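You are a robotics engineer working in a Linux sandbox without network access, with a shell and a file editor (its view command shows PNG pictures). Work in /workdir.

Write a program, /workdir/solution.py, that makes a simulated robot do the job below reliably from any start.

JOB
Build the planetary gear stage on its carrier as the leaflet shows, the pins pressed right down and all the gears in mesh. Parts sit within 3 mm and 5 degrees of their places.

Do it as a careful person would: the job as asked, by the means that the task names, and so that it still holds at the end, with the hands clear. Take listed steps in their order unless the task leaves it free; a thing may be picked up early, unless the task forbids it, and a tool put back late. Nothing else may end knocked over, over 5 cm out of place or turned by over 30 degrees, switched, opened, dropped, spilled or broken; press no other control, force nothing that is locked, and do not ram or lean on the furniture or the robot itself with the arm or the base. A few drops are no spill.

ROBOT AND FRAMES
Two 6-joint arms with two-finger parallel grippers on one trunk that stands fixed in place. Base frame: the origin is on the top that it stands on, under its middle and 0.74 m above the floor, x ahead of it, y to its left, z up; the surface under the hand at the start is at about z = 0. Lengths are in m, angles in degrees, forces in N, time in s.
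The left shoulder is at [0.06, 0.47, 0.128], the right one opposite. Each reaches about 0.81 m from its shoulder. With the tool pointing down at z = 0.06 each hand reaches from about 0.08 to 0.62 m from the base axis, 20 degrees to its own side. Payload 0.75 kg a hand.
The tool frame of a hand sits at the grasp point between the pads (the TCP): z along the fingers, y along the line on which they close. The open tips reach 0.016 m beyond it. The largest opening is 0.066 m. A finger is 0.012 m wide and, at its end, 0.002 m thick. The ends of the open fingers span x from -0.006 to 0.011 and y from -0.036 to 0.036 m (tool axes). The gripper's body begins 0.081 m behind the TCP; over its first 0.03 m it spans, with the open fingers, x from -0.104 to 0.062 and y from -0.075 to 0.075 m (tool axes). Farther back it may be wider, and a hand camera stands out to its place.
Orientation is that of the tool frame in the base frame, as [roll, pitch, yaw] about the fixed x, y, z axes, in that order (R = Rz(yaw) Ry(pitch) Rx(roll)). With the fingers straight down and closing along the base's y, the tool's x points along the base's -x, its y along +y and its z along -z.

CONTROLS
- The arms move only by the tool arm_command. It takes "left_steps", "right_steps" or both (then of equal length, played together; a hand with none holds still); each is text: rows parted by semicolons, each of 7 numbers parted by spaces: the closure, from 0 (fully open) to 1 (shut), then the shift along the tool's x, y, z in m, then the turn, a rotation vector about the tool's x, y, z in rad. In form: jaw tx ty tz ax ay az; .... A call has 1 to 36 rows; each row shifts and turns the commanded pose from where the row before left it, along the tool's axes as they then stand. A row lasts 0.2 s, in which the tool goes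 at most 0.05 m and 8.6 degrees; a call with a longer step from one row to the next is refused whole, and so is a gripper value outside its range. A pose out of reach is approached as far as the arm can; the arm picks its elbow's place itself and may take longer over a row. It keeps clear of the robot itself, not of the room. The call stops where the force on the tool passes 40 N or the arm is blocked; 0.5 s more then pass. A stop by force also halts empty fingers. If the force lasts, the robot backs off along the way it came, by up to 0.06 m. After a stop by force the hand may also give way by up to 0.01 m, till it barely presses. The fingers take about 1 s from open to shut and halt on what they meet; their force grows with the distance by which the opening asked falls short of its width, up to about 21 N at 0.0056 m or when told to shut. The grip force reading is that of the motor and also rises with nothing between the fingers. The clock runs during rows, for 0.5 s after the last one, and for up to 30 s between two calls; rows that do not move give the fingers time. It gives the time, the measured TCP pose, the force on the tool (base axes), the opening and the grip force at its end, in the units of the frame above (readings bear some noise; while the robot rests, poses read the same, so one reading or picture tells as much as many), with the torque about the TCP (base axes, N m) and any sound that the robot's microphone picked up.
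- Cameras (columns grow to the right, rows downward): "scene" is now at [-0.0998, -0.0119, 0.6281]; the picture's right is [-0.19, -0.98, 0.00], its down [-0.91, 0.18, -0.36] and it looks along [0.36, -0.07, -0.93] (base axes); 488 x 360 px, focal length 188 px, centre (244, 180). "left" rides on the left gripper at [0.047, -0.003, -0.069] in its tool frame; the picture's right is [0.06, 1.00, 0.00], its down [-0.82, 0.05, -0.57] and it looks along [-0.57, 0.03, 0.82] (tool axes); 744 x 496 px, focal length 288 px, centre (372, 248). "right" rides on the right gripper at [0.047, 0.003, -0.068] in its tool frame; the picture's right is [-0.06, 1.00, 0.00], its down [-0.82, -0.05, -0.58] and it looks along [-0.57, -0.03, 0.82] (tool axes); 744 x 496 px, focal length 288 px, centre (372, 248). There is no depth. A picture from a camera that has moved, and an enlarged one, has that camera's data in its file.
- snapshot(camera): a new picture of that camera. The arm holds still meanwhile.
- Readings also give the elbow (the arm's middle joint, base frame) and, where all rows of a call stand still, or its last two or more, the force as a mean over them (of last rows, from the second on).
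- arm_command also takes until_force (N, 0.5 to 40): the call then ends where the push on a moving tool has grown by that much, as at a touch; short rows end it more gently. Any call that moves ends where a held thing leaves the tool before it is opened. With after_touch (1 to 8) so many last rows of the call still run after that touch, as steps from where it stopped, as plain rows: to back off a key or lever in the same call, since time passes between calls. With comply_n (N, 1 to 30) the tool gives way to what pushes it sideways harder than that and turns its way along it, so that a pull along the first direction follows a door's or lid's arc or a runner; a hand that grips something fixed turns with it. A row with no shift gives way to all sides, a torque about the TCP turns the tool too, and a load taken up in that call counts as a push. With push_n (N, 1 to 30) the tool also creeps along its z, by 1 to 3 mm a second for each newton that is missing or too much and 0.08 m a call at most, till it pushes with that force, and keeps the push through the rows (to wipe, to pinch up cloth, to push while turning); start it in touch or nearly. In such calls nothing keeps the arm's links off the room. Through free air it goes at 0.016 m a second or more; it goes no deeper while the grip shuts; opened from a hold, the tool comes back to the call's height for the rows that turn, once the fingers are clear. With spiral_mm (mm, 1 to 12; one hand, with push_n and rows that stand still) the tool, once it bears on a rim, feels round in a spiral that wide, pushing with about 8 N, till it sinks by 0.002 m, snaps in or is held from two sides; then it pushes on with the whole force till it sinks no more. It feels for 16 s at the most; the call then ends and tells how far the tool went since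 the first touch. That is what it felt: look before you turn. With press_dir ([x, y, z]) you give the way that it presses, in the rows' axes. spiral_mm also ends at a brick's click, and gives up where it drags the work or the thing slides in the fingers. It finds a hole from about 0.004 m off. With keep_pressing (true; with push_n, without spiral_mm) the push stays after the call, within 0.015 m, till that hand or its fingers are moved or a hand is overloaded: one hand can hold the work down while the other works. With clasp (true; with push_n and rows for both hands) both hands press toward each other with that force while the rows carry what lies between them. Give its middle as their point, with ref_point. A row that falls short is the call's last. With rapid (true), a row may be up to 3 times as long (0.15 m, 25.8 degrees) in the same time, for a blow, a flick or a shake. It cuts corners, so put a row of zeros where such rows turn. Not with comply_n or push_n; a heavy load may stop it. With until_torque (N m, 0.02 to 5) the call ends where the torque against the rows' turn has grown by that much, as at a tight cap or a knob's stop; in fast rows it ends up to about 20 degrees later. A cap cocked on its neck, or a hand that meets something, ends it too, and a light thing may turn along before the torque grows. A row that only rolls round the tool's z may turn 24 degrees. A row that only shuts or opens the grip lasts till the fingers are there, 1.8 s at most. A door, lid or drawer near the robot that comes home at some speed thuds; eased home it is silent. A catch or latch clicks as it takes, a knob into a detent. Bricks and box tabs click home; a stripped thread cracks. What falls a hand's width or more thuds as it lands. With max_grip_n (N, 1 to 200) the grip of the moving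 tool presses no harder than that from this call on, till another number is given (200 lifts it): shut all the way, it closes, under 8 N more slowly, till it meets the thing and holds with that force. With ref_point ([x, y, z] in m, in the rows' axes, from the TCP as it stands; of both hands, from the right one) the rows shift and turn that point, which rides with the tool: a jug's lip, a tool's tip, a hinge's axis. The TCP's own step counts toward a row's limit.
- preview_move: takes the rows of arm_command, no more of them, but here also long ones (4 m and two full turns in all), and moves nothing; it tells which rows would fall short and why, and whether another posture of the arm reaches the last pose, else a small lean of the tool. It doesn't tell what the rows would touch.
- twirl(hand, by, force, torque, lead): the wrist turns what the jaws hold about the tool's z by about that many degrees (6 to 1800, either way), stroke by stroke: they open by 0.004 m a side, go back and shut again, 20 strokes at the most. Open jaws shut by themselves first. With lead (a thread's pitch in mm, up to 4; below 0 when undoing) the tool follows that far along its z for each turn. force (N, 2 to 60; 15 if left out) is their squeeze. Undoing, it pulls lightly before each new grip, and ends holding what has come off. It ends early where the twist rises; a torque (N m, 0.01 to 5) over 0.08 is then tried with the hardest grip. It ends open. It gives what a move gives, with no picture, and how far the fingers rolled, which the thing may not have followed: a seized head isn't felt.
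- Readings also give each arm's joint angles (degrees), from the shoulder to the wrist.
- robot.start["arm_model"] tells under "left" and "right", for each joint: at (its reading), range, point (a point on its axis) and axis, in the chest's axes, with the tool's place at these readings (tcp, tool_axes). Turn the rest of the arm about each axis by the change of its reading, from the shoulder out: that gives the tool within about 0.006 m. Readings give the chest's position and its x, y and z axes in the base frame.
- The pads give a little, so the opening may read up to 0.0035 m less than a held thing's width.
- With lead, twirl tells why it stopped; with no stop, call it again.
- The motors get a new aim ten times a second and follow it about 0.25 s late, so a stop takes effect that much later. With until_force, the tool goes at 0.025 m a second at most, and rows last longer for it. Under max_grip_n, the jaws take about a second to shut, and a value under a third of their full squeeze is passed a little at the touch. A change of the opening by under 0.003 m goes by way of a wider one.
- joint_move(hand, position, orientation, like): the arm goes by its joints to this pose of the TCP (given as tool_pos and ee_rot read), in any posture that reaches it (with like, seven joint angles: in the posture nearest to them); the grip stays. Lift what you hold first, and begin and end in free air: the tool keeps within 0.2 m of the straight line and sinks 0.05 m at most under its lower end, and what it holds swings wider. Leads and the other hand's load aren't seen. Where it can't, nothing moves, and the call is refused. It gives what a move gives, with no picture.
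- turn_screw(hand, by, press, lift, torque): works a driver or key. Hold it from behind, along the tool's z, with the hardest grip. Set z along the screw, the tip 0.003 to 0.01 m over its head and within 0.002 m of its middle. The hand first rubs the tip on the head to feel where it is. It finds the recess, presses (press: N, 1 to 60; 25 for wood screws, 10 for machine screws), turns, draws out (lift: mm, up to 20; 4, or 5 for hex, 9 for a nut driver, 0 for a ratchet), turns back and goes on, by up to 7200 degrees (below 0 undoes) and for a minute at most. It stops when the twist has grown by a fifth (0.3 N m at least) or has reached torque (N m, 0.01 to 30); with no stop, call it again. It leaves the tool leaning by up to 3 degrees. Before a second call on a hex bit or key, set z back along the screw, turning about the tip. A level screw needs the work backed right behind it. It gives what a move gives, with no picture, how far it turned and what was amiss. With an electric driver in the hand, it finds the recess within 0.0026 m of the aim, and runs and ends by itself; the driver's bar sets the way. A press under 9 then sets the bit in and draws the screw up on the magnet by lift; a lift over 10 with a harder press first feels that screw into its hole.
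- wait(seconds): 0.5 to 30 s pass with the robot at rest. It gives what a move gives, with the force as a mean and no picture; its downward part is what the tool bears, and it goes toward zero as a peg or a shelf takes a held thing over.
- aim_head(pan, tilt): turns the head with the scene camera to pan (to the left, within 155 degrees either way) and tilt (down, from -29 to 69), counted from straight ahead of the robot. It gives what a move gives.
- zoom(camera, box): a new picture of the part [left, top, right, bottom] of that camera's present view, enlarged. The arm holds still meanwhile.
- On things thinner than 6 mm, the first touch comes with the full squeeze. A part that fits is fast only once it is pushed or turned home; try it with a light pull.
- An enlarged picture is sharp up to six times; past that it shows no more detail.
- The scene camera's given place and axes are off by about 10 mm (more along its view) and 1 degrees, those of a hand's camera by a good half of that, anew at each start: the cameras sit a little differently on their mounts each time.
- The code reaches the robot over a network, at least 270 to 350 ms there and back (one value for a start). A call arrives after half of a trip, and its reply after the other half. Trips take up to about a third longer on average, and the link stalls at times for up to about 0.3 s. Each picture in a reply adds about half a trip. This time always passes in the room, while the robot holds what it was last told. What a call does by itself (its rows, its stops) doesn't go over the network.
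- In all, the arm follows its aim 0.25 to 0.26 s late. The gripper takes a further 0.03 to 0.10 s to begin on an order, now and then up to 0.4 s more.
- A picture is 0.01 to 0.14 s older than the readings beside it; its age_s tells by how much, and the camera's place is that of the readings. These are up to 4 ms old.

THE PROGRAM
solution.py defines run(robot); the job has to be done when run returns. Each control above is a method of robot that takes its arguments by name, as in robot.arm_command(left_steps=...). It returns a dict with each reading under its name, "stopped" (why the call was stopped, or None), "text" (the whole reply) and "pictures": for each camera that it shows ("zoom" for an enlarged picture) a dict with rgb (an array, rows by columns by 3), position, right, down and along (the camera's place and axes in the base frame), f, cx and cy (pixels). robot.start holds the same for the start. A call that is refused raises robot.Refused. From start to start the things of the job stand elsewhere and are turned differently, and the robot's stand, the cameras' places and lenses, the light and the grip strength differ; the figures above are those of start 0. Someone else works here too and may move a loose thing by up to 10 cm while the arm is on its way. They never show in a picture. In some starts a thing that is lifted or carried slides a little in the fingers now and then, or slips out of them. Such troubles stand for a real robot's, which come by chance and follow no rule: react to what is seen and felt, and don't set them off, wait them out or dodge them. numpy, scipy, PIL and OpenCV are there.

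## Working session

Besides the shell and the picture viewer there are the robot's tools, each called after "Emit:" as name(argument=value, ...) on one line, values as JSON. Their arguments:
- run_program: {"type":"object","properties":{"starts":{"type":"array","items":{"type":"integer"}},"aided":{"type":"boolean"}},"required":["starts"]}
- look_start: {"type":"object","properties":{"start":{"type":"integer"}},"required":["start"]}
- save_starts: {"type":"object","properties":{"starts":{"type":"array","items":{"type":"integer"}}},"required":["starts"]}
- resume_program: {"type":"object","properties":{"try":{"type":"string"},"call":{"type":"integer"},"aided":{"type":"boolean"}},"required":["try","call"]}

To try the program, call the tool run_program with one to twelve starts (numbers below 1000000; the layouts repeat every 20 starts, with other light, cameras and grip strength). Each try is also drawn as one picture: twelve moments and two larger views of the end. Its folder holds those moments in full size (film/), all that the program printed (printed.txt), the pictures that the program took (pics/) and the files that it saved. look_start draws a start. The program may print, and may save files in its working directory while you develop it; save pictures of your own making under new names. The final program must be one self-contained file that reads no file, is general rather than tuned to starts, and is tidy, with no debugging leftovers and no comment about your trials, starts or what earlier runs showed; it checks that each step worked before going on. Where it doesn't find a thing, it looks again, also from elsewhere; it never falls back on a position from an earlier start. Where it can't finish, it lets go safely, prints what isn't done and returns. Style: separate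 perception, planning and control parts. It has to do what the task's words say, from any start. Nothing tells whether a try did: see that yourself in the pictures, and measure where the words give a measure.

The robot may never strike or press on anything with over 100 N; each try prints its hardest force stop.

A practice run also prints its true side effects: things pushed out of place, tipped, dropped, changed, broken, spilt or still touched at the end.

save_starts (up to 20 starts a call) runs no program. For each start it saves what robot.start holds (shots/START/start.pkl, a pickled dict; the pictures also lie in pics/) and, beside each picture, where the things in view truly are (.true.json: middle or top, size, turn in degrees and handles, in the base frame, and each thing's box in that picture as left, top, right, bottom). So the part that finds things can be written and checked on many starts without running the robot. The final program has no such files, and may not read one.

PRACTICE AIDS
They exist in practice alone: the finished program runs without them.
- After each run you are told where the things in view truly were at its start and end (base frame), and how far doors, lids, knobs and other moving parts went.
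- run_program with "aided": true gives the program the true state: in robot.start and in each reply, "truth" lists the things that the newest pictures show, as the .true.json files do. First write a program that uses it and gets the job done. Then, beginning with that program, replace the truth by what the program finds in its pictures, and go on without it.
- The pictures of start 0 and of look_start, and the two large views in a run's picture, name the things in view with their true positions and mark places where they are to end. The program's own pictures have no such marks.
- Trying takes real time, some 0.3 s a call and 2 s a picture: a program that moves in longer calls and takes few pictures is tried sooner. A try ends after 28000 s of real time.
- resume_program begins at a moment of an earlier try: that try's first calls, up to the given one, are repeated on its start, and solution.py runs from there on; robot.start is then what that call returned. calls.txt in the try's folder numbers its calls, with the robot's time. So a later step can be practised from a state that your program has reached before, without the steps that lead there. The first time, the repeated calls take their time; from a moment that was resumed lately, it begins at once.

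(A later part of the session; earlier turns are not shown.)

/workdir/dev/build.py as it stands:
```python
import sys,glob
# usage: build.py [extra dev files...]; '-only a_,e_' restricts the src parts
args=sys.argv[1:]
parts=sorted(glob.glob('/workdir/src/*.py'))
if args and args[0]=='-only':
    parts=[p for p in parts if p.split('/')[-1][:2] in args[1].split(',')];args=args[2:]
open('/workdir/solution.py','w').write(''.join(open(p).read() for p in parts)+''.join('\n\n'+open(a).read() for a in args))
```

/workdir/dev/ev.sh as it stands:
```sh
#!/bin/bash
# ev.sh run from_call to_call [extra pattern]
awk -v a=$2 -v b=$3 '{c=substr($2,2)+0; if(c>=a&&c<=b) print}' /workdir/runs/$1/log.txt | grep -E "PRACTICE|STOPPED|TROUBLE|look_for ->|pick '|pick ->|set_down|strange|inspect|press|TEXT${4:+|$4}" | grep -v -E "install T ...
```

Emit:
run_program(starts=[606,612,617,703,705,707,709,710,711,716,718,724])

```text
start 606: the program ran to its end; ended at 864 s after 368 calls; force stops 0; side effects: none; picture: runs/034_start606/film.png
truly, at the start (base frame, m): flanged bronze bush middle [0.052, 0.11, 0.008], turned -105.0 degrees; planet gear middle [0.018, -0.111, 0.007], turned -72.0 degrees; flanged bronze bush middle [-0.007, 0.098, 0.008], turned -121.0 degrees; planet gear middle [0.075, -0.203, 0.007], turned -118.0 degrees; flanged bronze bush middle [-0.028, 0.256, 0.008], turned -95.0 degrees; planet gear middle [-0.028, -0.265, 0.007], turned -42.0 degrees; sun gear shaft middle [0.215, -0.389, 0.036], turned -90.0 degrees; carrier plate middle [0.207, 0.299, 0.01], turned -59.0 degrees; ring gear middle [0.203, 0.105, 0.007], turned -57.0 degrees; planet pin middle [0.215, -0.251, 0.024], turned -90.0 degrees; planet pin middle [0.215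, -0.293, 0.024], turned -90.0 degrees; planet pin middle [0.215, -0.335, 0.024], turned -90.0 degrees; steel parts dish middle [0.495, 0.43, 0.021], turned -90.0 degrees; paint brush middle [0.515, -0.51, 0.008], turned -76.0 degrees; gear stage leaflet middle [0.452, 0.062, 0.133], turned -75.0 degrees
truly, at the end (base frame, m): planet gear middle [0.134, -0.079, 0.035], turned -47.0 degrees; planet gear middle [0.134, -0.022, 0.035], turned -126.0 degrees; planet gear middle [0.183, -0.05, 0.035], turned -85.0 degrees; sun gear shaft middle [0.15, -0.05, 0.046], turned -27.0 degrees; carrier plate middle [0.158, -0.05, 0.053], turned -90.0 degrees; ring gear middle [0.15, -0.05, 0.035], turned -12.0 degrees; planet pin middle [0.134, -0.079, 0.034], turned -67.0 degrees; planet pin middle [0.134, -0.021, 0.035], turned -61.0 degrees; planet pin middle [0.183, -0.05, 0.034], turned -59.0 degrees; steel parts dish middle [0.495, 0.43, 0.021], turned -90.0 degrees; paint brush middle [0.515, -0.51, 0.008], turned -76.0 degrees
The gear stage is built.
real 1341

start 612: the program ran to its end; ended at 733 s after 302 calls; force stops 0; side effects: none; picture: runs/034_start612/film.png
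truly, at the start (base frame, m): flanged bronze bush middle [0.117, 0.08, 0.008], turned -104.0 degrees; planet gear middle [-0.019, -0.151, 0.007], turned -71.0 degrees; flanged bronze bush middle [0.108, 0.226, 0.008], turned -64.0 degrees; planet gear middle [0.115, -0.283, 0.007], turned -109.0 degrees; flanged bronze bush middle [0.073, 0.292, 0.008], turned -93.0 degrees; planet gear middle [-0.007, -0.28, 0.007], turned -99.0 degrees; sun gear shaft middle [0.215, -0.389, 0.036], turned -90.0 degrees; carrier plate middle [0.191, 0.33, 0.01], turned -33.0 degrees; ring gear middle [0.221, 0.146, 0.007], turned -84.0 degrees; steel parts dish middle [0.495, 0.43, 0.021], turned -90.0 degrees; paint brush middle [0.515, -0.51, 0.008], turned -76.0 degrees; gear stage leaflet middle [0.411, -0.028, 0.133], turned -89.0 degrees
truly, at the end (base frame, m): planet gear middle [0.134, -0.078, 0.035], turned -110.0 degrees; flanged bronze bush middle [0.133, -0.021, 0.034], turned -76.0 degrees; planet gear middle [0.183, -0.05, 0.035], turned -110.0 degrees; planet gear middle [0.134, -0.021, 0.035], turned -129.0 degrees; sun gear shaft middle [0.15, -0.05, 0.046], turned -48.0 degrees; carrier plate middle [0.158, -0.05, 0.053], turned -90.0 degrees; ring gear middle [0.15, -0.05, 0.035], turned -98.0 degrees; planet pin middle [0.133, -0.079, 0.034], turned -60.0 degrees; planet pin middle [0.133, -0.021, 0.034], turned -60.0 degrees; planet pin middle [0.183, -0.05, 0.035], turned -50.0 degrees; steel parts dish middle [0.495, 0.43, 0.021], turned -90.0 degrees; paint brush middle [0.515, -0.51, 0.008], turned -76.0 degrees
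The gear stage is built.
real 1119

start 617: the program ran to its end; ended at 831 s after 358 calls; force stops 0; side effects: none; picture: runs/034_start617/film.png
truly, at the start (base frame, m): flanged bronze bush middle [0.098, 0.135, 0.008], turned -112.0 degrees; planet gear middle [0.18, -0.157, 0.007], turned -102.0 degrees; flanged bronze bush middle [0.149, 0.249, 0.008], turned -54.0 degrees; planet gear middle [0.046, -0.249, 0.007], turned -107.0 degrees; flanged bronze bush middle [0.082, 0.3, 0.008], turned -72.0 degrees; planet gear middle [0.143, -0.256, 0.007], turned -108.0 degrees; sun gear shaft middle [0.215, -0.389, 0.036], turned -90.0 degrees; carrier plate middle [0.271, 0.308, 0.01], turned -32.0 degrees; ring gear middle [0.218, 0.122, 0.007], turned -98.0 degrees; planet pin middle [0.215, -0.251, 0.024], turned -90.0 degrees; planet pin middle [0.215, -0.293, 0.024], turned -90.0 degrees; planet pin middle [0.215, -0.335, 0.024], turned -90.0 degrees; steel parts dish middle [0.495, 0.43, 0.021], turned -90.0 degrees; paint brush middle [0.515, -0.51, 0.008], turned -76.0 degrees; gear stage leaflet middle [0.455, -0.013, 0.133], turned -106.0 degrees
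truly, at the end (base frame, m): planet gear middle [0.133, -0.079, 0.035], turned -87.0 degrees; planet gear middle [0.183, -0.05, 0.035], turned -104.0 degrees; planet gear middle [0.134, -0.022, 0.035], turned -107.0 degrees; sun gear shaft middle [0.15, -0.05, 0.046], turned -29.0 degrees; carrier plate middle [0.158, -0.05, 0.053], turned -90.0 degrees; ring gear middle [0.15, -0.049, 0.035], turned -97.0 degrees; planet pin middle [0.133, -0.079, 0.034], turned -68.0 degrees; planet pin middle [0.133, -0.021, 0.034], turned -61.0 degrees; planet pin middle [0.183, -0.05, 0.034], turned -59.0 degrees; steel parts dish middle [0.495, 0.43, 0.021], turned -90.0 degrees; paint brush middle [0.515, -0.51, 0.008], turned -76.0 degrees
Trying again: the planet wasn't picked up.
Trying again: the ring isn't where it was.
The gear stage is built.
real 1266

start 703: the program ran to its end; ended at 774 s after 323 calls; force stops 0; side effects: none; picture: runs/034_start703/film.png
truly, at the start (base frame, m): flanged bronze bush middle [0.033, 0.095, 0.008], turned -114.0 degrees; planet gear middle [0.119, -0.218, 0.007], turned -110.0 degrees; flanged bronze bush middle [0.11, 0.072, 0.008], turned -91.0 degrees; planet gear middle [0.11, -0.303, 0.007], turned -95.0 degrees; flanged bronze bush middle [0.008, 0.162, 0.008], turned -117.0 degrees; planet gear middle [0.02, -0.299, 0.007], turned -43.0 degrees; sun gear shaft middle [0.215, -0.389, 0.036], turned -90.0 degrees; carrier plate middle [0.23, 0.341, 0.01], turned -97.0 degrees; ring gear middle [0.221, 0.113, 0.007], turned -93.0 degrees; planet pin middle [0.215, -0.251, 0.024], turned -90.0 degrees; planet pin middle [0.215, -0.293, 0.024], turned -90.0 degrees; planet pin middle [0.215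, -0.335, 0.024], turned -90.0 degrees; steel parts dish middle [0.495, 0.43, 0.021], turned -90.0 degrees; gear stage leaflet middle [0.464, -0.139, 0.133], turned -99.0 degrees; paint brush middle [0.515, -0.51, 0.008], turned -76.0 degrees
truly, at the end (base frame, m): planet gear middle [0.183, -0.05, 0.035], turned -109.0 degrees; planet gear middle [0.133, -0.022, 0.035], turned -110.0 degrees; planet gear middle [0.134, -0.078, 0.035], turned -91.0 degrees; sun gear shaft middle [0.15, -0.05, 0.046], turned -47.0 degrees; carrier plate middle [0.158, -0.05, 0.053], turned -90.0 degrees; ring gear middle [0.15, -0.05, 0.035], turned -49.0 degrees; planet pin middle [0.134, -0.079, 0.034], turned -63.0 degrees; planet pin middle [0.133, -0.021, 0.035], turned -61.0 degrees; planet pin middle [0.183, -0.05, 0.035], turned -60.0 degrees; steel parts dish middle [0.495, 0.43, 0.021], turned -90.0 degrees; paint brush middle [0.515, -0.51, 0.008], turned -76.0 degrees; gear stage leaflet middle [0.464, -0.139, 0.133], turned -99.0 degrees
The gear stage is built.
real 1208

start 705: the program ran to its end; ended at 840 s after 367 calls; force stops 0; side effects: none; picture: runs/034_start705/film.png
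truly, at the start (base frame, m): flanged bronze bush middle [0.044, 0.186, 0.008], turned -124.0 degrees; planet gear middle [0.165, -0.06, 0.007], turned -60.0 degrees; flanged bronze bush middle [-0.026, 0.187, 0.008], turned -102.0 degrees; planet gear middle [0.042, -0.186, 0.007], turned -81.0 degrees; flanged bronze bush middle [0.041, 0.309, 0.008], turned -124.0 degrees; planet gear middle [0.129, -0.314, 0.007], turned -112.0 degrees; sun gear shaft middle [0.215, -0.289, 0.036], turned -90.0 degrees; carrier plate middle [0.187, 0.379, 0.01], turned -99.0 degrees; ring gear middle [0.198, 0.245, 0.007], turned -84.0 degrees; planet pin middle [0.215, -0.151, 0.024], turned -90.0 degrees; planet pin middle [0.215, -0.193, 0.024], turned -90.0 degrees; planet pin middle [0.215, -0.235, 0.024], turned -90.0 degrees; steel parts dish middle [0.495, 0.53, 0.021], turned -90.0 degrees; paint brush middle [0.515, -0.41, 0.008], turned -76.0 degrees
truly, at the end (base frame, m): planet gear middle [0.134, 0.021, 0.035], turned -66.0 degrees; planet gear middle [0.183, 0.05, 0.035], turned -102.0 degrees; planet gear middle [0.133, 0.079, 0.035], turned 178.0 degrees; sun gear shaft middle [0.15, 0.05, 0.046], turned -55.0 degrees; carrier plate middle [0.158, 0.05, 0.053], turned -90.0 degrees; ring gear middle [0.15, 0.051, 0.035], turned -54.0 degrees; planet pin middle [0.133, 0.021, 0.034], turned -74.0 degrees; planet pin middle [0.133, 0.079, 0.034], turned -48.0 degrees; planet pin middle [0.183, 0.05, 0.034], turned -74.0 degrees; steel parts dish middle [0.495, 0.53, 0.021], turned -90.0 degrees; paint brush middle [0.515, -0.41, 0.008], turned -76.0 degrees
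Trying again: the right arm was stopped on its way.
The gear stage is built.
real 1326

start 707: the program ran to its end; ended at 765 s after 313 calls; force stops 0; side effects: none; picture: runs/034_start707/film.png
truly, at the start (base frame, m): flanged bronze bush middle [0.1, 0.144, 0.008], turned -95.0 degrees; planet gear middle [0.135, -0.174, 0.007], turned -86.0 degrees; flanged bronze bush middle [0.023, 0.096, 0.008], turned -66.0 degrees; planet gear middle [0.014, -0.239, 0.007], turned -97.0 degrees; flanged bronze bush middle [0.065, 0.288, 0.008], turned -109.0 degrees; planet gear middle [0.01, -0.318, 0.007], turned -88.0 degrees; sun gear shaft middle [0.215, -0.389, 0.036], turned -90.0 degrees; carrier plate middle [0.218, 0.34, 0.01], turned -47.0 degrees; ring gear middle [0.217, 0.159, 0.007], turned -81.0 degrees; planet pin middle [0.215, -0.251, 0.024], turned -90.0 degrees; planet pin middle [0.215, -0.293, 0.024], turned -90.0 degrees; planet pin middle [0.215, -0.335, 0.024], turned -90.0 degrees; steel parts dish middle [0.495, 0.43, 0.021], turned -90.0 degrees; paint brush middle [0.515, -0.51, 0.008], turned -76.0 degrees
truly, at the end (base frame, m): planet gear middle [0.133, -0.021, 0.035], turned -73.0 degrees; planet gear middle [0.183, -0.049, 0.035], turned -134.0 degrees; planet gear middle [0.134, -0.079, 0.035], turned -95.0 degrees; sun gear shaft middle [0.15, -0.05, 0.046], turned -42.0 degrees; carrier plate middle [0.158, -0.05, 0.053], turned -90.0 degrees; ring gear middle [0.15, -0.05, 0.035], turned -43.0 degrees; planet pin middle [0.133, -0.078, 0.034], turned -68.0 degrees; planet pin middle [0.133, -0.021, 0.035], turned -52.0 degrees; planet pin middle [0.183, -0.05, 0.035], turned -52.0 degrees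; steel parts dish middle [0.495, 0.43, 0.021], turned -90.0 degrees; paint brush middle [0.515, -0.51, 0.008], turned -76.0 degrees
The gear stage is built.
real 1182

start 709: the program ran to its end; ended at 785 s after 334 calls; force stops 0; side effects: none; picture: runs/034_start709/film.png
truly, at the start (base frame, m): flanged bronze bush middle [0.08, 0.224, 0.008], turned -81.0 degrees; planet gear middle [0.229, -0.064, 0.007], turned -97.0 degrees; flanged bronze bush middle [0.018, 0.3, 0.008], turned -105.0 degrees; planet gear middle [0.059, -0.105, 0.007], turned -66.0 degrees; flanged bronze bush middle [-0.041, 0.259, 0.008], turned -121.0 degrees; planet gear middle [0.099, -0.308, 0.007], turned -95.0 degrees; sun gear shaft middle [0.215, -0.289, 0.036], turned -90.0 degrees; carrier plate middle [0.247, 0.436, 0.01], turned -42.0 degrees; ring gear middle [0.195, 0.241, 0.007], turned -107.0 degrees; planet pin middle [0.215, -0.151, 0.024], turned -90.0 degrees; planet pin middle [0.215, -0.193, 0.024], turned -90.0 degrees; planet pin middle [0.215, -0.235, 0.024], turned -90.0 degrees; steel parts dish middle [0.495, 0.53, 0.021], turned -90.0 degrees; gear stage leaflet middle [0.456, 0.087, 0.133], turned -92.0 degrees
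truly, at the end (base frame, m): planet gear middle [0.183, 0.049, 0.035], turned -69.0 degrees; flanged bronze bush middle [0.133, 0.079, 0.034], turned -53.0 degrees; planet gear middle [0.133, 0.078, 0.035], turned 1.0 degrees; planet gear middle [0.134, 0.021, 0.035], turned -79.0 degrees; sun gear shaft middle [0.15, 0.05, 0.046], turned -56.0 degrees; carrier plate middle [0.158, 0.05, 0.053], turned -90.0 degrees; ring gear middle [0.15, 0.051, 0.035], turned -72.0 degrees; planet pin middle [0.133, 0.021, 0.034], turned -75.0 degrees; planet pin middle [0.133, 0.079, 0.034], turned -23.0 degrees; planet pin middle [0.183, 0.05, 0.034], turned -76.0 degrees; steel parts dish middle [0.495, 0.53, 0.021], turned -90.0 degrees; paint brush middle [0.515, -0.41, 0.008], turned -76.0 degrees
The gear stage is built.
real 1285

start 710: the program ran to its end; ended at 881 s after 355 calls; force stops 0; side effects: none; picture: runs/034_start710/film.png
truly, at the start (base frame, m): flanged bronze bush middle [0.012, 0.096, 0.008], turned -105.0 degrees; planet gear middle [-0.007, -0.158, 0.007], turned -82.0 degrees; flanged bronze bush middle [0.032, 0.229, 0.008], turned -93.0 degrees; planet gear middle [0.123, -0.169, 0.007], turned -47.0 degrees; flanged bronze bush middle [0.02, 0.325, 0.008], turned -79.0 degrees; planet gear middle [0.052, -0.214, 0.007], turned -90.0 degrees; sun gear shaft middle [0.215, -0.339, 0.036], turned -90.0 degrees; carrier plate middle [0.24, 0.309, 0.01], turned -31.0 degrees; ring gear middle [0.173, 0.172, 0.007], turned -97.0 degrees; planet pin middle [0.215, -0.201, 0.024], turned -90.0 degrees; planet pin middle [0.215, -0.243, 0.024], turned -90.0 degrees; planet pin middle [0.215, -0.285, 0.024], turned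 -90.0 degrees; steel parts dish middle [0.495, 0.48, 0.021], turned -90.0 degrees; paint brush middle [0.515, -0.46, 0.008], turned -76.0 degrees; gear stage leaflet middle [0.434, -0.102, 0.133], turned -88.0 degrees
truly, at the end (base frame, m): planet gear middle [0.133, -0.029, 0.035], turned -101.0 degrees; planet gear middle [0.133, 0.029, 0.035], turned -40.0 degrees; flanged bronze bush middle [0.133, 0.029, 0.034], turned -65.0 degrees; planet gear middle [0.183, 0.0, 0.035], turned -100.0 degrees; sun gear shaft middle [0.15, 0.0, 0.046], turned -34.0 degrees; carrier plate middle [0.158, 0.001, 0.053], turned -90.0 degrees; ring gear middle [0.15, 0.001, 0.035], turned -81.0 degrees; planet pin middle [0.133, -0.028, 0.034], turned -66.0 degrees; planet pin middle [0.133, 0.029, 0.034], turned -64.0 degrees; planet pin middle [0.183, 0.0, 0.035], turned -68.0 degrees; steel parts dish middle [0.495, 0.48, 0.021], turned -90.0 degrees; paint brush middle [0.515, -0.46, 0.008], turned -76.0 degrees
Trying again: the sun doesn't sit in its place.
The gear stage is built.
real 1402

start 711: the program ran to its end; ended at 792 s after 336 calls; force stops 0; side effects: none; picture: runs/034_start711/film.png
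truly, at the start (base frame, m): flanged bronze bush middle [0.024, 0.218, 0.008], turned -86.0 degrees; planet gear middle [0.033, -0.086, 0.007], turned -70.0 degrees; flanged bronze bush middle [0.076, 0.179, 0.008], turned -121.0 degrees; planet gear middle [0.125, -0.192, 0.007], turned -96.0 degrees; flanged bronze bush middle [0.07, 0.296, 0.008], turned -72.0 degrees; planet gear middle [0.127, -0.316, 0.007], turned -75.0 degrees; sun gear shaft middle [0.215, -0.289, 0.036], turned -90.0 degrees; carrier plate middle [0.239, 0.394, 0.01], turned -83.0 degrees; ring gear middle [0.234, 0.21, 0.007], turned -70.0 degrees; planet pin middle [0.215, -0.151, 0.024], turned -90.0 degrees; planet pin middle [0.215, -0.193, 0.024], turned -90.0 degrees; planet pin middle [0.215, -0.235, 0.024], turned -90.0 degrees; steel parts dish middle [0.495, 0.53, 0.021], turned -90.0 degrees; gear stage leaflet middle [0.431, 0.149, 0.133], turned -91.0 degrees; paint brush middle [0.515, -0.41, 0.008], turned -76.0 degrees
truly, at the end (base frame, m): planet gear middle [0.133, 0.021, 0.035], turned 43.0 degrees; flanged bronze bush middle [0.133, 0.079, 0.034], turned -110.0 degrees; planet gear middle [0.184, 0.05, 0.035], turned -97.0 degrees; planet gear middle [0.133, 0.079, 0.035], turned -59.0 degrees; sun gear shaft middle [0.15, 0.05, 0.046], turned -63.0 degrees; carrier plate middle [0.158, 0.05, 0.053], turned -90.0 degrees; ring gear middle [0.15, 0.05, 0.035], turned -144.0 degrees; planet pin middle [0.133, 0.021, 0.034], turned -75.0 degrees; planet pin middle [0.133, 0.079, 0.034], turned -49.0 degrees; planet pin middle [0.183, 0.05, 0.034], turned -68.0 degrees; steel parts dish middle [0.495, 0.53, 0.021], turned -90.0 degrees; paint brush middle [0.515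, -0.41, 0.008], turned -76.0 degrees; gear stage leaflet middle [0.431, 0.149, 0.133], turned -91.0 degrees
Trying again: the bush isn't where it was.
The gear stage is built.
real 1240

start 716: the program ran to its end; ended at 863 s after 364 calls; force stops 0; side effects: none; picture: runs/034_start716/film.png
truly, at the start (base frame, m): flanged bronze bush middle [0.25, -0.24, 0.008], turned 104.0 degrees; planet gear middle [0.241, 0.057, 0.007], turned 126.0 degrees; flanged bronze bush middle [0.255, -0.319, 0.008], turned 72.0 degrees; planet gear middle [0.24, 0.147, 0.007], turned 112.0 degrees; flanged bronze bush middle [0.141, -0.281, 0.008], turned 73.0 degrees; planet gear middle [0.131, 0.145, 0.007], turned 92.0 degrees; sun gear shaft middle [0.035, 0.239, 0.036], turned 90.0 degrees; carrier plate middle [0.199, -0.472, 0.01], turned 92.0 degrees; ring gear middle [0.02, -0.243, 0.007], turned 64.0 degrees; planet pin middle [0.035, 0.101, 0.024], turned 90.0 degrees; planet pin middle [0.035, 0.143, 0.024], turned 90.0 degrees; planet pin middle [0.035, 0.185, 0.024], turned 90.0 degrees
truly, at the end (base frame, m): planet gear middle [0.067, -0.1, 0.035], turned 117.0 degrees; planet gear middle [0.117, -0.072, 0.035], turned 97.0 degrees; planet gear middle [0.116, -0.129, 0.035], turned 76.0 degrees; sun gear shaft middle [0.1, -0.1, 0.046], turned 100.0 degrees; carrier plate middle [0.104, -0.107, 0.053], turned -150.0 degrees; ring gear middle [0.1, -0.1, 0.035], turned 112.0 degrees; planet pin middle [0.116, -0.071, 0.034], turned 83.0 degrees; planet pin middle [0.116, -0.129, 0.034], turned 100.0 degrees; planet pin middle [0.067, -0.1, 0.034], turned 82.0 degrees
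Trying again: the bush isn't where it was.
The gear stage is built.
real 1337

start 718: the program ran to its end; ended at 804 s after 345 calls; force stops 0; side effects: none; picture: runs/034_start718/film.png
truly, at the start (base frame, m): flanged bronze bush middle [0.115, 0.098, 0.008], turned -62.0 degrees; planet gear middle [0.042, -0.223, 0.007], turned -79.0 degrees; flanged bronze bush middle [0.151, 0.25, 0.008], turned -75.0 degrees; planet gear middle [0.086, -0.289, 0.007], turned -121.0 degrees; flanged bronze bush middle [0.038, 0.145, 0.008], turned -64.0 degrees; planet gear middle [0.154, -0.34, 0.007], turned -69.0 degrees; sun gear shaft middle [0.215, -0.389, 0.036], turned -90.0 degrees; carrier plate middle [0.295, 0.271, 0.01], turned -98.0 degrees; ring gear middle [0.244, 0.105, 0.007], turned -74.0 degrees; planet pin middle [0.215, -0.251, 0.024], turned -90.0 degrees; planet pin middle [0.215, -0.293, 0.024], turned -90.0 degrees; planet pin middle [0.215, -0.335, 0.024], turned -90.0 degrees; steel parts dish middle [0.495, 0.43, 0.021], turned -90.0 degrees; paint brush middle [0.515, -0.51, 0.008], turned -76.0 degrees
truly, at the end (base frame, m): planet gear middle [0.133, -0.021, 0.035], turned -84.0 degrees; planet gear middle [0.183, -0.05, 0.035], turned -106.0 degrees; planet gear middle [0.133, -0.078, 0.035], turned -25.0 degrees; sun gear shaft middle [0.15, -0.05, 0.046], turned -53.0 degrees; carrier plate middle [0.158, -0.05, 0.053], turned -91.0 degrees; ring gear middle [0.15, -0.05, 0.035], turned -54.0 degrees; planet pin middle [0.133, -0.078, 0.034], turned -60.0 degrees; planet pin middle [0.133, -0.021, 0.034], turned -61.0 degrees; planet pin middle [0.183, -0.05, 0.034], turned -56.0 degrees; steel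 parts dish middle [0.495, 0.43, 0.021], turned -90.0 degrees; paint brush middle [0.515, -0.51, 0.008], turned -76.0 degrees
The gear stage is built.
real 1274

start 724: the program ran to its end; ended at 763 s after 321 calls; force stops 0; side effects: none; picture: runs/034_start724/film.png
truly, at the start (base frame, m): flanged bronze bush middle [0.001, 0.098, 0.008], turned -115.0 degrees; planet gear middle [0.014, -0.101, 0.007], turned -83.0 degrees; flanged bronze bush middle [0.094, 0.188, 0.008], turned -67.0 degrees; planet gear middle [0.107, -0.226, 0.007], turned -62.0 degrees; flanged bronze bush middle [0.14, 0.273, 0.008], turned -107.0 degrees; planet gear middle [-0.008, -0.26, 0.007], turned -45.0 degrees; sun gear shaft middle [0.215, -0.389, 0.036], turned -90.0 degrees; carrier plate middle [0.314, 0.284, 0.01], turned -57.0 degrees; ring gear middle [0.225, 0.105, 0.007], turned -115.0 degrees; planet pin middle [0.215, -0.251, 0.024], turned -90.0 degrees; planet pin middle [0.215, -0.293, 0.024], turned -90.0 degrees; planet pin middle [0.215, -0.335, 0.024], turned -90.0 degrees; steel parts dish middle [0.495, 0.43, 0.021], turned -90.0 degrees; gear stage leaflet middle [0.462, -0.118, 0.133], turned -78.0 degrees; paint brush middle [0.515, -0.51, 0.008], turned -76.0 degrees
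truly, at the end (base frame, m): planet gear middle [0.133, -0.079, 0.035], turned 124.0 degrees; planet gear middle [0.133, -0.021, 0.035], turned -54.0 degrees; planet gear middle [0.183, -0.05, 0.035], turned -73.0 degrees; sun gear shaft middle [0.15, -0.05, 0.046], turned -41.0 degrees; carrier plate middle [0.158, -0.05, 0.053], turned -90.0 degrees; ring gear middle [0.149, -0.049, 0.035], turned -72.0 degrees; planet pin middle [0.133, -0.079, 0.034], turned -60.0 degrees; planet pin middle [0.133, -0.021, 0.034], turned -53.0 degrees; planet pin middle [0.183, -0.05, 0.034], turned -52.0 degrees; steel parts dish middle [0.495, 0.43, 0.021], turned -90.0 degrees; paint brush middle [0.515, -0.51, 0.008], turned -76.0 degrees; gear stage leaflet middle [0.462, -0.118, 0.133], turned -78.0 degrees
The gear stage is built.
real 1201
```

```bash
cd /workdir; python3 dev/build.py; for d in runs/034_*; do echo $d; grep -h "out of reach\|STOPPED\|PRINT Tr\|PRINT Giv\|PRINT Look\|PRINT Sett" $d/log.txt | cut -c1-220; done
```

```text
runs/034_start606
runs/034_start612
runs/034_start617
 387.0 c167 p47 STOPPED stopped in row 8 (right hand): the held thing left the tool; the commanded pose is now the measured one
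 392.9 c170 p47 PRINT Trying again: the planet wasn't picked up.
 610.3 c269 p76 PRINT Trying again: the ring isn't where it was.
runs/034_start703
runs/034_start705
 479.1 c213 p57 STOPPED stopped in row 18 (right hand): the held thing left the tool; the commanded pose is now the measured one
 479.1 c213 p57 PRINT Trying again: the right arm was stopped on its way.
runs/034_start707
runs/034_start709
runs/034_start710
 733.9 c299 p76 PRINT Trying again: the sun doesn't sit in its place.
runs/034_start711
 345.0 c155 p43 PRINT Trying again: the bush isn't where it was.
runs/034_start716
 364.9 c156 p42 PRINT Trying again: the bush isn't where it was.
runs/034_start718
runs/034_start724
```

```bash
cd /workdir; tail -32 runs/033_start612/calls.txt | awk '{printf "%s:%s:%s ", $1,$2,substr($4,1,4)}'; echo; echo; for r in 606 617; do echo $r; grep -n aim_head runs/033_start$r/calls.txt; done; for r in 606 617; do for n in $(grep aim_head runs/033_start$r/calls.txt | tail -n +2 | cut -d' ' -f1); do awk -v n=$n '$1>=n-14 && $1<=n {printf "%s:%s:%s ", $1,$2,substr($4,1,4)}' runs/033_start$r/calls.txt; echo; done; echo; done; W=170 dev/ev.sh 034_start710 655 800 2>/dev/null | head -50
```

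```text
295:688.6:arm_ 296:690.1:aim_ 297:690.5:snap 298:691.0:zoom 299:691.6:zoom 300:692.3:zoom 301:692.8:zoom 302:693.4:zoom 303:694.0:zoom 304:699.7:arm_ 305:705.7:arm_ 306:706.1:snap 307:708.9:arm_ 308:709.2:snap 309:711.1:arm_ 310:712.8:arm_ 311:715.7:arm_ 312:720.8:arm_ 313:725.9:arm_ 314:726.2:zoom 315:732.0:arm_ 316:732.5:zoom 317:739.4:arm_ 318:742.1:arm_ 319:744.1:arm_ 320:745.4:arm_ 321:746.9:arm_ 322:749.5:arm_ 323:751.3:arm_ 324:751.7:zoom 325:756.4:arm_ 326:763.4:arm_ 

606
3:3 6.8 s aim_head
178:178 396.8 s aim_head
321:321 739.1 s aim_head
617
3:3 6.2 s aim_head
239:239 533.0 s aim_head
263:263 578.9 s aim_head
164:353.6:arm_ 165:356.0:arm_ 166:357.4:arm_ 167:357.7:zoom 168:361.0:arm_ 169:366.7:arm_ 170:372.1:arm_ 171:372.4:snap 172:375.1:arm_ 173:375.4:snap 174:381.1:arm_ 175:386.1:arm_ 176:390.7:arm_ 177:395.3:arm_ 178:396.8:aim_ 
307:711.5:arm_ 308:711.8:snap 309:714.3:arm_ 310:714.6:snap 311:716.1:arm_ 312:717.7:arm_ 313:719.8:arm_ 314:722.8:arm_ 315:724.0:arm_ 316:725.2:arm_ 317:726.8:arm_ 318:728.8:arm_ 319:731.9:arm_ 320:737.5:arm_ 321:739.1:aim_ 

225:495.6:arm_ 226:497.4:arm_ 227:498.6:arm_ 228:500.0:arm_ 229:502.5:arm_ 230:504.1:arm_ 231:504.4:zoom 232:509.2:arm_ 233:515.6:arm_ 234:517.1:arm_ 235:522.2:arm_ 236:522.5:snap 237:526.3:arm_ 238:531.5:arm_ 239:533.0:aim_ 
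249:548.4:snap 250:551.0:arm_ 251:551.3:snap 252:553.0:arm_ 253:554.2:arm_ 254:555.9:arm_ 255:557.9:arm_ 256:562.2:arm_ 257:563.4:arm_ 258:564.6:arm_ 259:566.3:arm_ 260:568.3:arm_ 261:571.4:arm_ 262:577.2:arm_ 263:578.9:aim_ 
```

```bash
cd /workdir; n=$(grep -n "install ('sun'" runs/034_start710/log.txt | head -1 | cut -d: -f1); tail -n +$n runs/034_start710/log.txt | grep -v "fit#\|tooth_phase" | cut -c1-150 | head -75; echo; for d in runs/032_* runs/034_*; do awk '/install \(.sun/{f=1} /install \(.plate/{f=0} f&&/ inspect /{print FILENAME, $0}' $d/log.txt | cut -c6-140; done
```

```text
 658.0 c272 p71 install ('sun', array([149.63,  -0.4 ,  16.  ]))
 662.9 c273 p71 travel -> ('left', array([ 1.1 ,  1.63,  2.45, -0.54, -0.19,  0.33]), 'q', array([-71.,  -9.,  80.,  -1., 109.,  -0.]))
 669.0 c274 p71 pick ('right', 'sun', array([ 214.25, -338.4 ,    6.  ]), 'tilt 0')
 670.6 c275 p71 set_fingers -> 32.0 -> 32.1
 675.5 c276 p71 travel -> ('right', array([ 2.67, -0.68, -0.31, -0.05, -0.19, -0.2 ]), 'q', array([ 41., -25., 135.,  -2.,  69.,   2.]))
 680.5 c280 p73 poise -> (True, array([-0.53,  0.88, -0.  ,  0.26,  0.05,  0.06]), 'h 0.2', {'tries': 4})
 682.1 c281 p73 set_fingers -> 0.0 -> 11.1
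 684.4 c282 p73 pick -> [-0.11  0.    0.17 -0.23 -0.08 -0.06]
 692.8 c283 p73 travel -> ('right', array([-0.12,  0.29,  0.69,  0.1 ,  0.  ,  0.07]), 'q', array([80., 27., 75., -2., 77., -4.]))
 692.8 c284 p74 _sight_grip -> ('foot', array([150.14,   1.03,  49.84]), 'lean 1.0')
 692.8 c284 p74 turn_to_mesh -> -10.9
 702.7 c287 p74 poise -> (True, array([ 0.39, -0.1 , -0.  ,  0.42, -0.07,  0.03]), 'h 6.6', {'tries': 4})
 702.7 c288 p75 _sight_grip -> ('foot', array([150.2 ,   1.42,  35.76]), 'lean 0.5')
 702.7 c288 p75 turn_to_mesh -> -1.1
 702.7 c288 p75 poise -> (True, array([-0.01, -0.83, -0.  ,  0.29, -0.22, -1.09]), 'h 6.8', {'tries': 0})
 708.4 c289 p75 dip -> (True, array([-0.  ,  1.64,  6.  , -0.14,  0.17,  1.03]), array([-0.5, -3.4,  5.6]))
 713.5 c290 p75 wriggle -> (True, array([-0.84, -0.52, 10.34, -1.  ,  0.23, -0.26]), array([-0.5, -1.8,  1.2]))
 715.2 c291 p75 lower -> (True, array([0.23, 1.28, 4.36, 0.34, 0.09, 0.09]), array([ 0. ,  5.1, 11.9]))
 720.3 c292 p75 wriggle -> (True, array([-0.5 , -0.31,  7.79, -0.17,  0.16, -0.1 ]), array([-0.5, -4.2,  5.8]))
 725.3 c293 p75 wriggle -> (True, array([-0.18,  0.6 ,  6.88,  0.05,  0.19, -0.31]), array([-0.6, -1.4,  8.8]))
 727.2 c294 p75 lower -> (True, array([-0.73, -0.11,  1.32,  0.17, -0.07,  0.26]), array([ 0.2,  0.7, 11.2]))
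 730.0 c296 p75 set_fingers -> 18.0 -> 18.1
 732.2 c297 p75 release -> (array([149.58,  -0.42,  17.41]), 'lean 0.2')
 733.9 c298 p75 set_fingers -> 42.0 -> 42.1
 733.9 c299 p76 inspect -> (np.False_, array([ 1.1 ,  2.7 ,  9.14,  4.54, -2.04, -0.  ]))
 733.9 c299 p76 install TROUBLE the sun doesn't sit in its place
 733.9 c299 p76 PRINT Trying again: the sun doesn't sit in its place.
 733.9 c299 p76 install ('sun', array([149.63,  -0.4 ,  16.  ]))
 741.7 c300 p76 travel -> ('right', array([ 0.68, -1.15,  0.6 ,  0.17, -0.07, -0.36]), 'q', array([ 80.,  -8.,  80.,  -2., 108.,  -0.]))
 748.4 c301 p76 pick ('left', 'sun', array([150.73,   2.3 ,  25.14]), 'tilt 0')
 749.9 c302 p76 set_fingers -> 32.0 -> 31.6
 756.5 c303 p76 travel -> ('left', array([-3.72, -2.19,  3.13, -0.6 , -0.43, -0.29]), 'q', array([-81.,  28.,  65.,   2.,  91.,  16.]))
 767.3 c310 p78 poise -> (False, array([-0.22, -0.35, -0.  , -0.36, -0.03,  0.08]), 'h 1.4', {'tries': 4})
 769.0 c311 p78 set_fingers -> 0.0 -> 11.1
 771.3 c312 p78 pick -> [-0.38  0.    1.41 -0.02 -0.19 -0.08]
 774.0 c313 p78 travel -> ('left', array([ 0.05,  0.88,  1.92, -0.13, -0.17, -0.06]), 'q', array([-79.,  26.,  76.,  -1.,  78.,   3.]))
 774.0 c314 p79 _sight_grip -> ('foot', array([149.61,   5.25,  48.04]), 'lean 5.2')
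 774.0 c314 p79 turn_to_mesh -> 0.1
 784.9 c317 p79 poise -> (True, array([ 0.35, -0.16, -0.  , -0.43, -0.18,  0.04]), 'h 6.8', {'tries': 4})
 784.9 c318 p80 _sight_grip -> ('foot', array([149.08,  -1.73,  35.33]), 'lean 0.4')
 784.9 c318 p80 turn_to_mesh -> 0.2
 784.9 c318 p80 poise -> (True, array([ 0.85, -0.14, -0.  , -0.03, -0.36,  0.19]), 'h 6.7', {'tries': 0})
 792.8 c319 p80 dip -> (True, array([-0.24, -1.15,  5.98, -0.24,  0.23, -0.12]), array([-0.4, -0.3,  6.8]))
 797.8 c320 p80 wriggle -> (True, array([ 0.08,  1.46,  8.18,  0.78,  0.18, -0.2 ]), array([-1.5,  6.3, -1.3]))
 799.5 c321 p80 lower -> (True, array([ 0.01,  0.38,  0.11,  0.3 , -0.07,  0.29]), array([0.3, 0.1, 1.5]))
 801.2 c322 p80 lower -> (True, array([-0.2 ,  0.53,  0.4 , -0.11,  0.16, -0.26]), array([ 0.9, -1.3, 12.8]))
 803.9 c324 p80 set_fingers -> 18.0 -> 18.1
 806.2 c325 p80 release -> (array([149.57,  -0.39,  16.6 ]), 'lean 0.2')
 807.9 c326 p80 set_fingers -> 42.0 -> 42.0
 807.9 c327 p81 inspect -> (True, array([ 0.08, -0.04, -0.19,  0.53,  0.14,  0.  ]))
 807.9 c327 p81 step -> ('TRUTH', array([149.63,  -0.4 ,  16.  ]), [])
 807.9 c327 p81 CKPT 11 call 327
 807.9 c327 p81 step None
 807.9 c327 p81 install ('plate', array([149.63,  -0.4 ,  42.5 ]))
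 807.9 c327 p81 pick ('left', 'plate', array([234.87, 301.23,   0.  ]), 'tilt 0')
 811.8 c328 p81 set_fingers -> 47.8 -> 48.0
 816.6 c329 p81 travel -> ('left', array([ 0.19, -0.68, -0.09, -0.19, -0.28,  0.22]), 'q', array([-43., -14., 133.,  -1.,  61., -13.]))
 821.8 c333 p83 poise -> (True, array([-0.33,  0.26,  0.  , -0.09, -0.3 , -0.21]), 'h -0.1', {'tries': 4})
 823.3 c334 p83 set_fingers -> 0.0 -> 27.2
 826.2 c335 p83 pick -> [ 0.31  0.   -0.08 -0.08 -0.32  0.21]
 833.1 c336 p83 travel -> ('left', array([ 0.07,  0.81,  1.16,  0.09, -0.09, -0.2 ]), 'q', array([-79.,  26.,  75.,  -1.,  80.,  10.]))
 833.1 c337 p84 _sight_grip -> ('foot', array([148.83,   0.95,  88.99]), 'lean 0.6')
 842.5 c341 p84 poise -> (True, array([ 0.28,  0.42, -0.  , -0.03, -0.11,  0.16]), 'h 3.5', {'tries': 4})
 842.5 c342 p85 _sight_grip -> ('foot', array([149.06,  -1.48,  78.67]), 'lean 0.4')
 842.5 c342 p85 poise -> (False, array([ 1.51,  0.77, -0.  , -0.57,  0.35, -0.01]), 'h 3.8', {'tries': 0})
 849.1 c344 p85 poise -> (True, array([ 0.34,  0.2 , -0.  ,  0.1 , -0.2 , -0.12]), 'h 3.4', {'tries': 4})
 849.1 c345 p86 _sight_grip -> ('foot', array([149.1 ,  -1.01,  78.57]), 'lean 0.7')
 849.1 c345 p86 poise -> (True, array([ 0.63,  0.28, -0.  ,  0.18, -0.32,  0.1 ]), 'h 3.7', {'tries': 0})
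 856.1 c346 p86 dip -> (True, array([-0.53, -0.08,  1.38,  0.06,  0.37, -0.02]), array([-0.8,  2.3,  1.3]))
 859.0 c347 p86 lower -> (True, array([-0.5 , -0.27,  0.92, -0.2 ,  0.03, -0.2 ]), array([-0.4, -2.5,  2.5]))
 860.7 c348 p86 lower -> (True, array([-0.61, -0.28, -0.27, -0.34, -0.04, -0.12]), array([ 0. , -0.7,  9.8]))
 863.2 c350 p86 set_fingers -> 33.8 -> 34.2
 865.7 c351 p86 release -> (array([148.6 ,  -0.83,  42.4 ]), 'lean 0.3')
 867.8 c352 p86 set_fingers -> 57.8 -> 58.2
 867.8 c353 p87 inspect -> (True, array([ 0.14, -0.11, -1.08, -0.11, -0.54,  0.17]))

032_start419/log.txt  658.9 c301 p75 inspect -> (True, array([ 0.04, -0.21, -0.83, -0.1 ,  0.27, -0.  ]))
032_start500/log.txt  685.2 c301 p73 inspect -> (True, array([ 0.08, -0.16, -0.64, -0.68,  0.48, -0.  ]))
032_start502/log.txt  645.4 c287 p71 inspect -> (True, array([-0.09,  0.1 , -0.42,  0.03,  0.25,  0.  ]))
032_start503/log.txt  675.3 c319 p79 inspect -> (True, array([-0.04,  0.02, -0.38,  0.32,  0.37,  0.  ]))
032_start504/log.txt  652.7 c285 p71 inspect -> (True, array([ 0.1 ,  0.12, -0.11,  0.12,  0.36,  0.  ]))
032_start505/log.txt  783.3 c365 p98 inspect -> (True, array([-0.12, -0.16, -0.41, -0.08,  0.2 ,  0.  ]))
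032_start507/log.txt  682.8 c307 p78 inspect -> (True, array([ 0.04, -0.33,  0.27, -0.59,  0.3 ,  0.  ]))
032_start509/log.txt  637.4 c281 p71 inspect -> (True, array([-0.05, -0.09, -0.35, -0.01,  0.16,  0.  ]))
032_start510/log.txt  664.9 c294 p75 inspect -> (True, array([-0.02,  0.  ,  0.56, -0.2 ,  0.23,  0.  ]))
032_start511/log.txt  643.2 c288 p74 inspect -> (True, array([ 0.09, -0.12, -0.49, -0.03,  0.24,  0.  ]))
032_start518/log.txt  679.0 c311 p81 inspect TROUBLE the sun isn't seen in its place
032_start518/log.txt  721.8 c329 p91 inspect -> (np.False_, array([ 0.91, -0.69,  3.83, -2.01, -1.5 ,  0.  ]))
032_start518/log.txt  781.8 c354 p97 inspect -> (True, array([-0.01, -0.15, -0.42, -0.01, -0.04,  0.  ]))
032_start519/log.txt  644.2 c283 p71 inspect -> (True, array([ 0.05,  0.17, -0.26, -0.11,  0.1 ,  0.  ]))
034_start606/log.txt  783.2 c339 p85 inspect -> (True, array([ 0.24, -0.25, -0.46, -0.72, -0.19,  0.  ]))
034_start612/log.txt  650.0 c275 p71 inspect -> (True, array([ 0.27,  0.09,  0.04,  0.3 , -0.17, -0.  ]))
034_start617/log.txt  744.9 c330 p94 inspect -> (True, array([-0.06, -0.16, -0.2 , -0.29,  0.47, -0.  ]))
034_start703/log.txt  690.5 c295 p77 inspect -> (True, array([-0.01, -0.23, -0.19, -0.11, -0.02, -0.  ]))
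034_start705/log.txt  755.2 c340 p87 inspect -> (True, array([ 0.1 , -0.23, -0.74, -0.65,  0.12,  0.  ]))
034_start707/log.txt  672.2 c280 p73 inspect -> (True, array([ 0.22,  0.05, -0.14,  0.04,  0.06,  0.  ]))
034_start709/log.txt  706.8 c309 p81 inspect -> (True, array([ 0.06,  0.38,  1.05, -0.32, -0.07,  0.  ]))
034_start710/log.txt  733.9 c299 p76 inspect -> (np.False_, array([ 1.1 ,  2.7 ,  9.14,  4.54, -2.04, -0.  ]))
034_start710/log.txt  807.9 c327 p81 inspect -> (True, array([ 0.08, -0.04, -0.19,  0.53,  0.14,  0.  ]))
034_start711/log.txt  718.0 c309 p81 inspect -> (True, array([ 0.02, -0.25, -0.19, -0.55,  0.27, -0.  ]))
034_start716/log.txt  765.5 c332 p85 inspect -> (True, array([-0.04,  0.27, -0.45, -0.01,  0.13, -0.  ]))
034_start718/log.txt  715.3 c314 p79 inspect -> (True, array([ 0.13, -0.05,  0.44, -0.6 ,  0.31,  0.  ]))
034_start724/log.txt  688.9 c294 p77 inspect -> (True, array([-0.16, -0.23, -0.42, -0.49,  0.35, -0.  ]))
```

```bash
cd /workdir; cmp solution.py dev/solution_v3.py && echo "clean v3"; grep -n "open(\|pickle\|truth\|import " solution.py
```

```text
clean v3
10:import itertools
11:import math
13:import cv2
14:import numpy as np
15:from scipy.ndimage import median_filter
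16:from scipy.spatial import ConvexHull
17:from scipy.spatial.transform import Rotation
```

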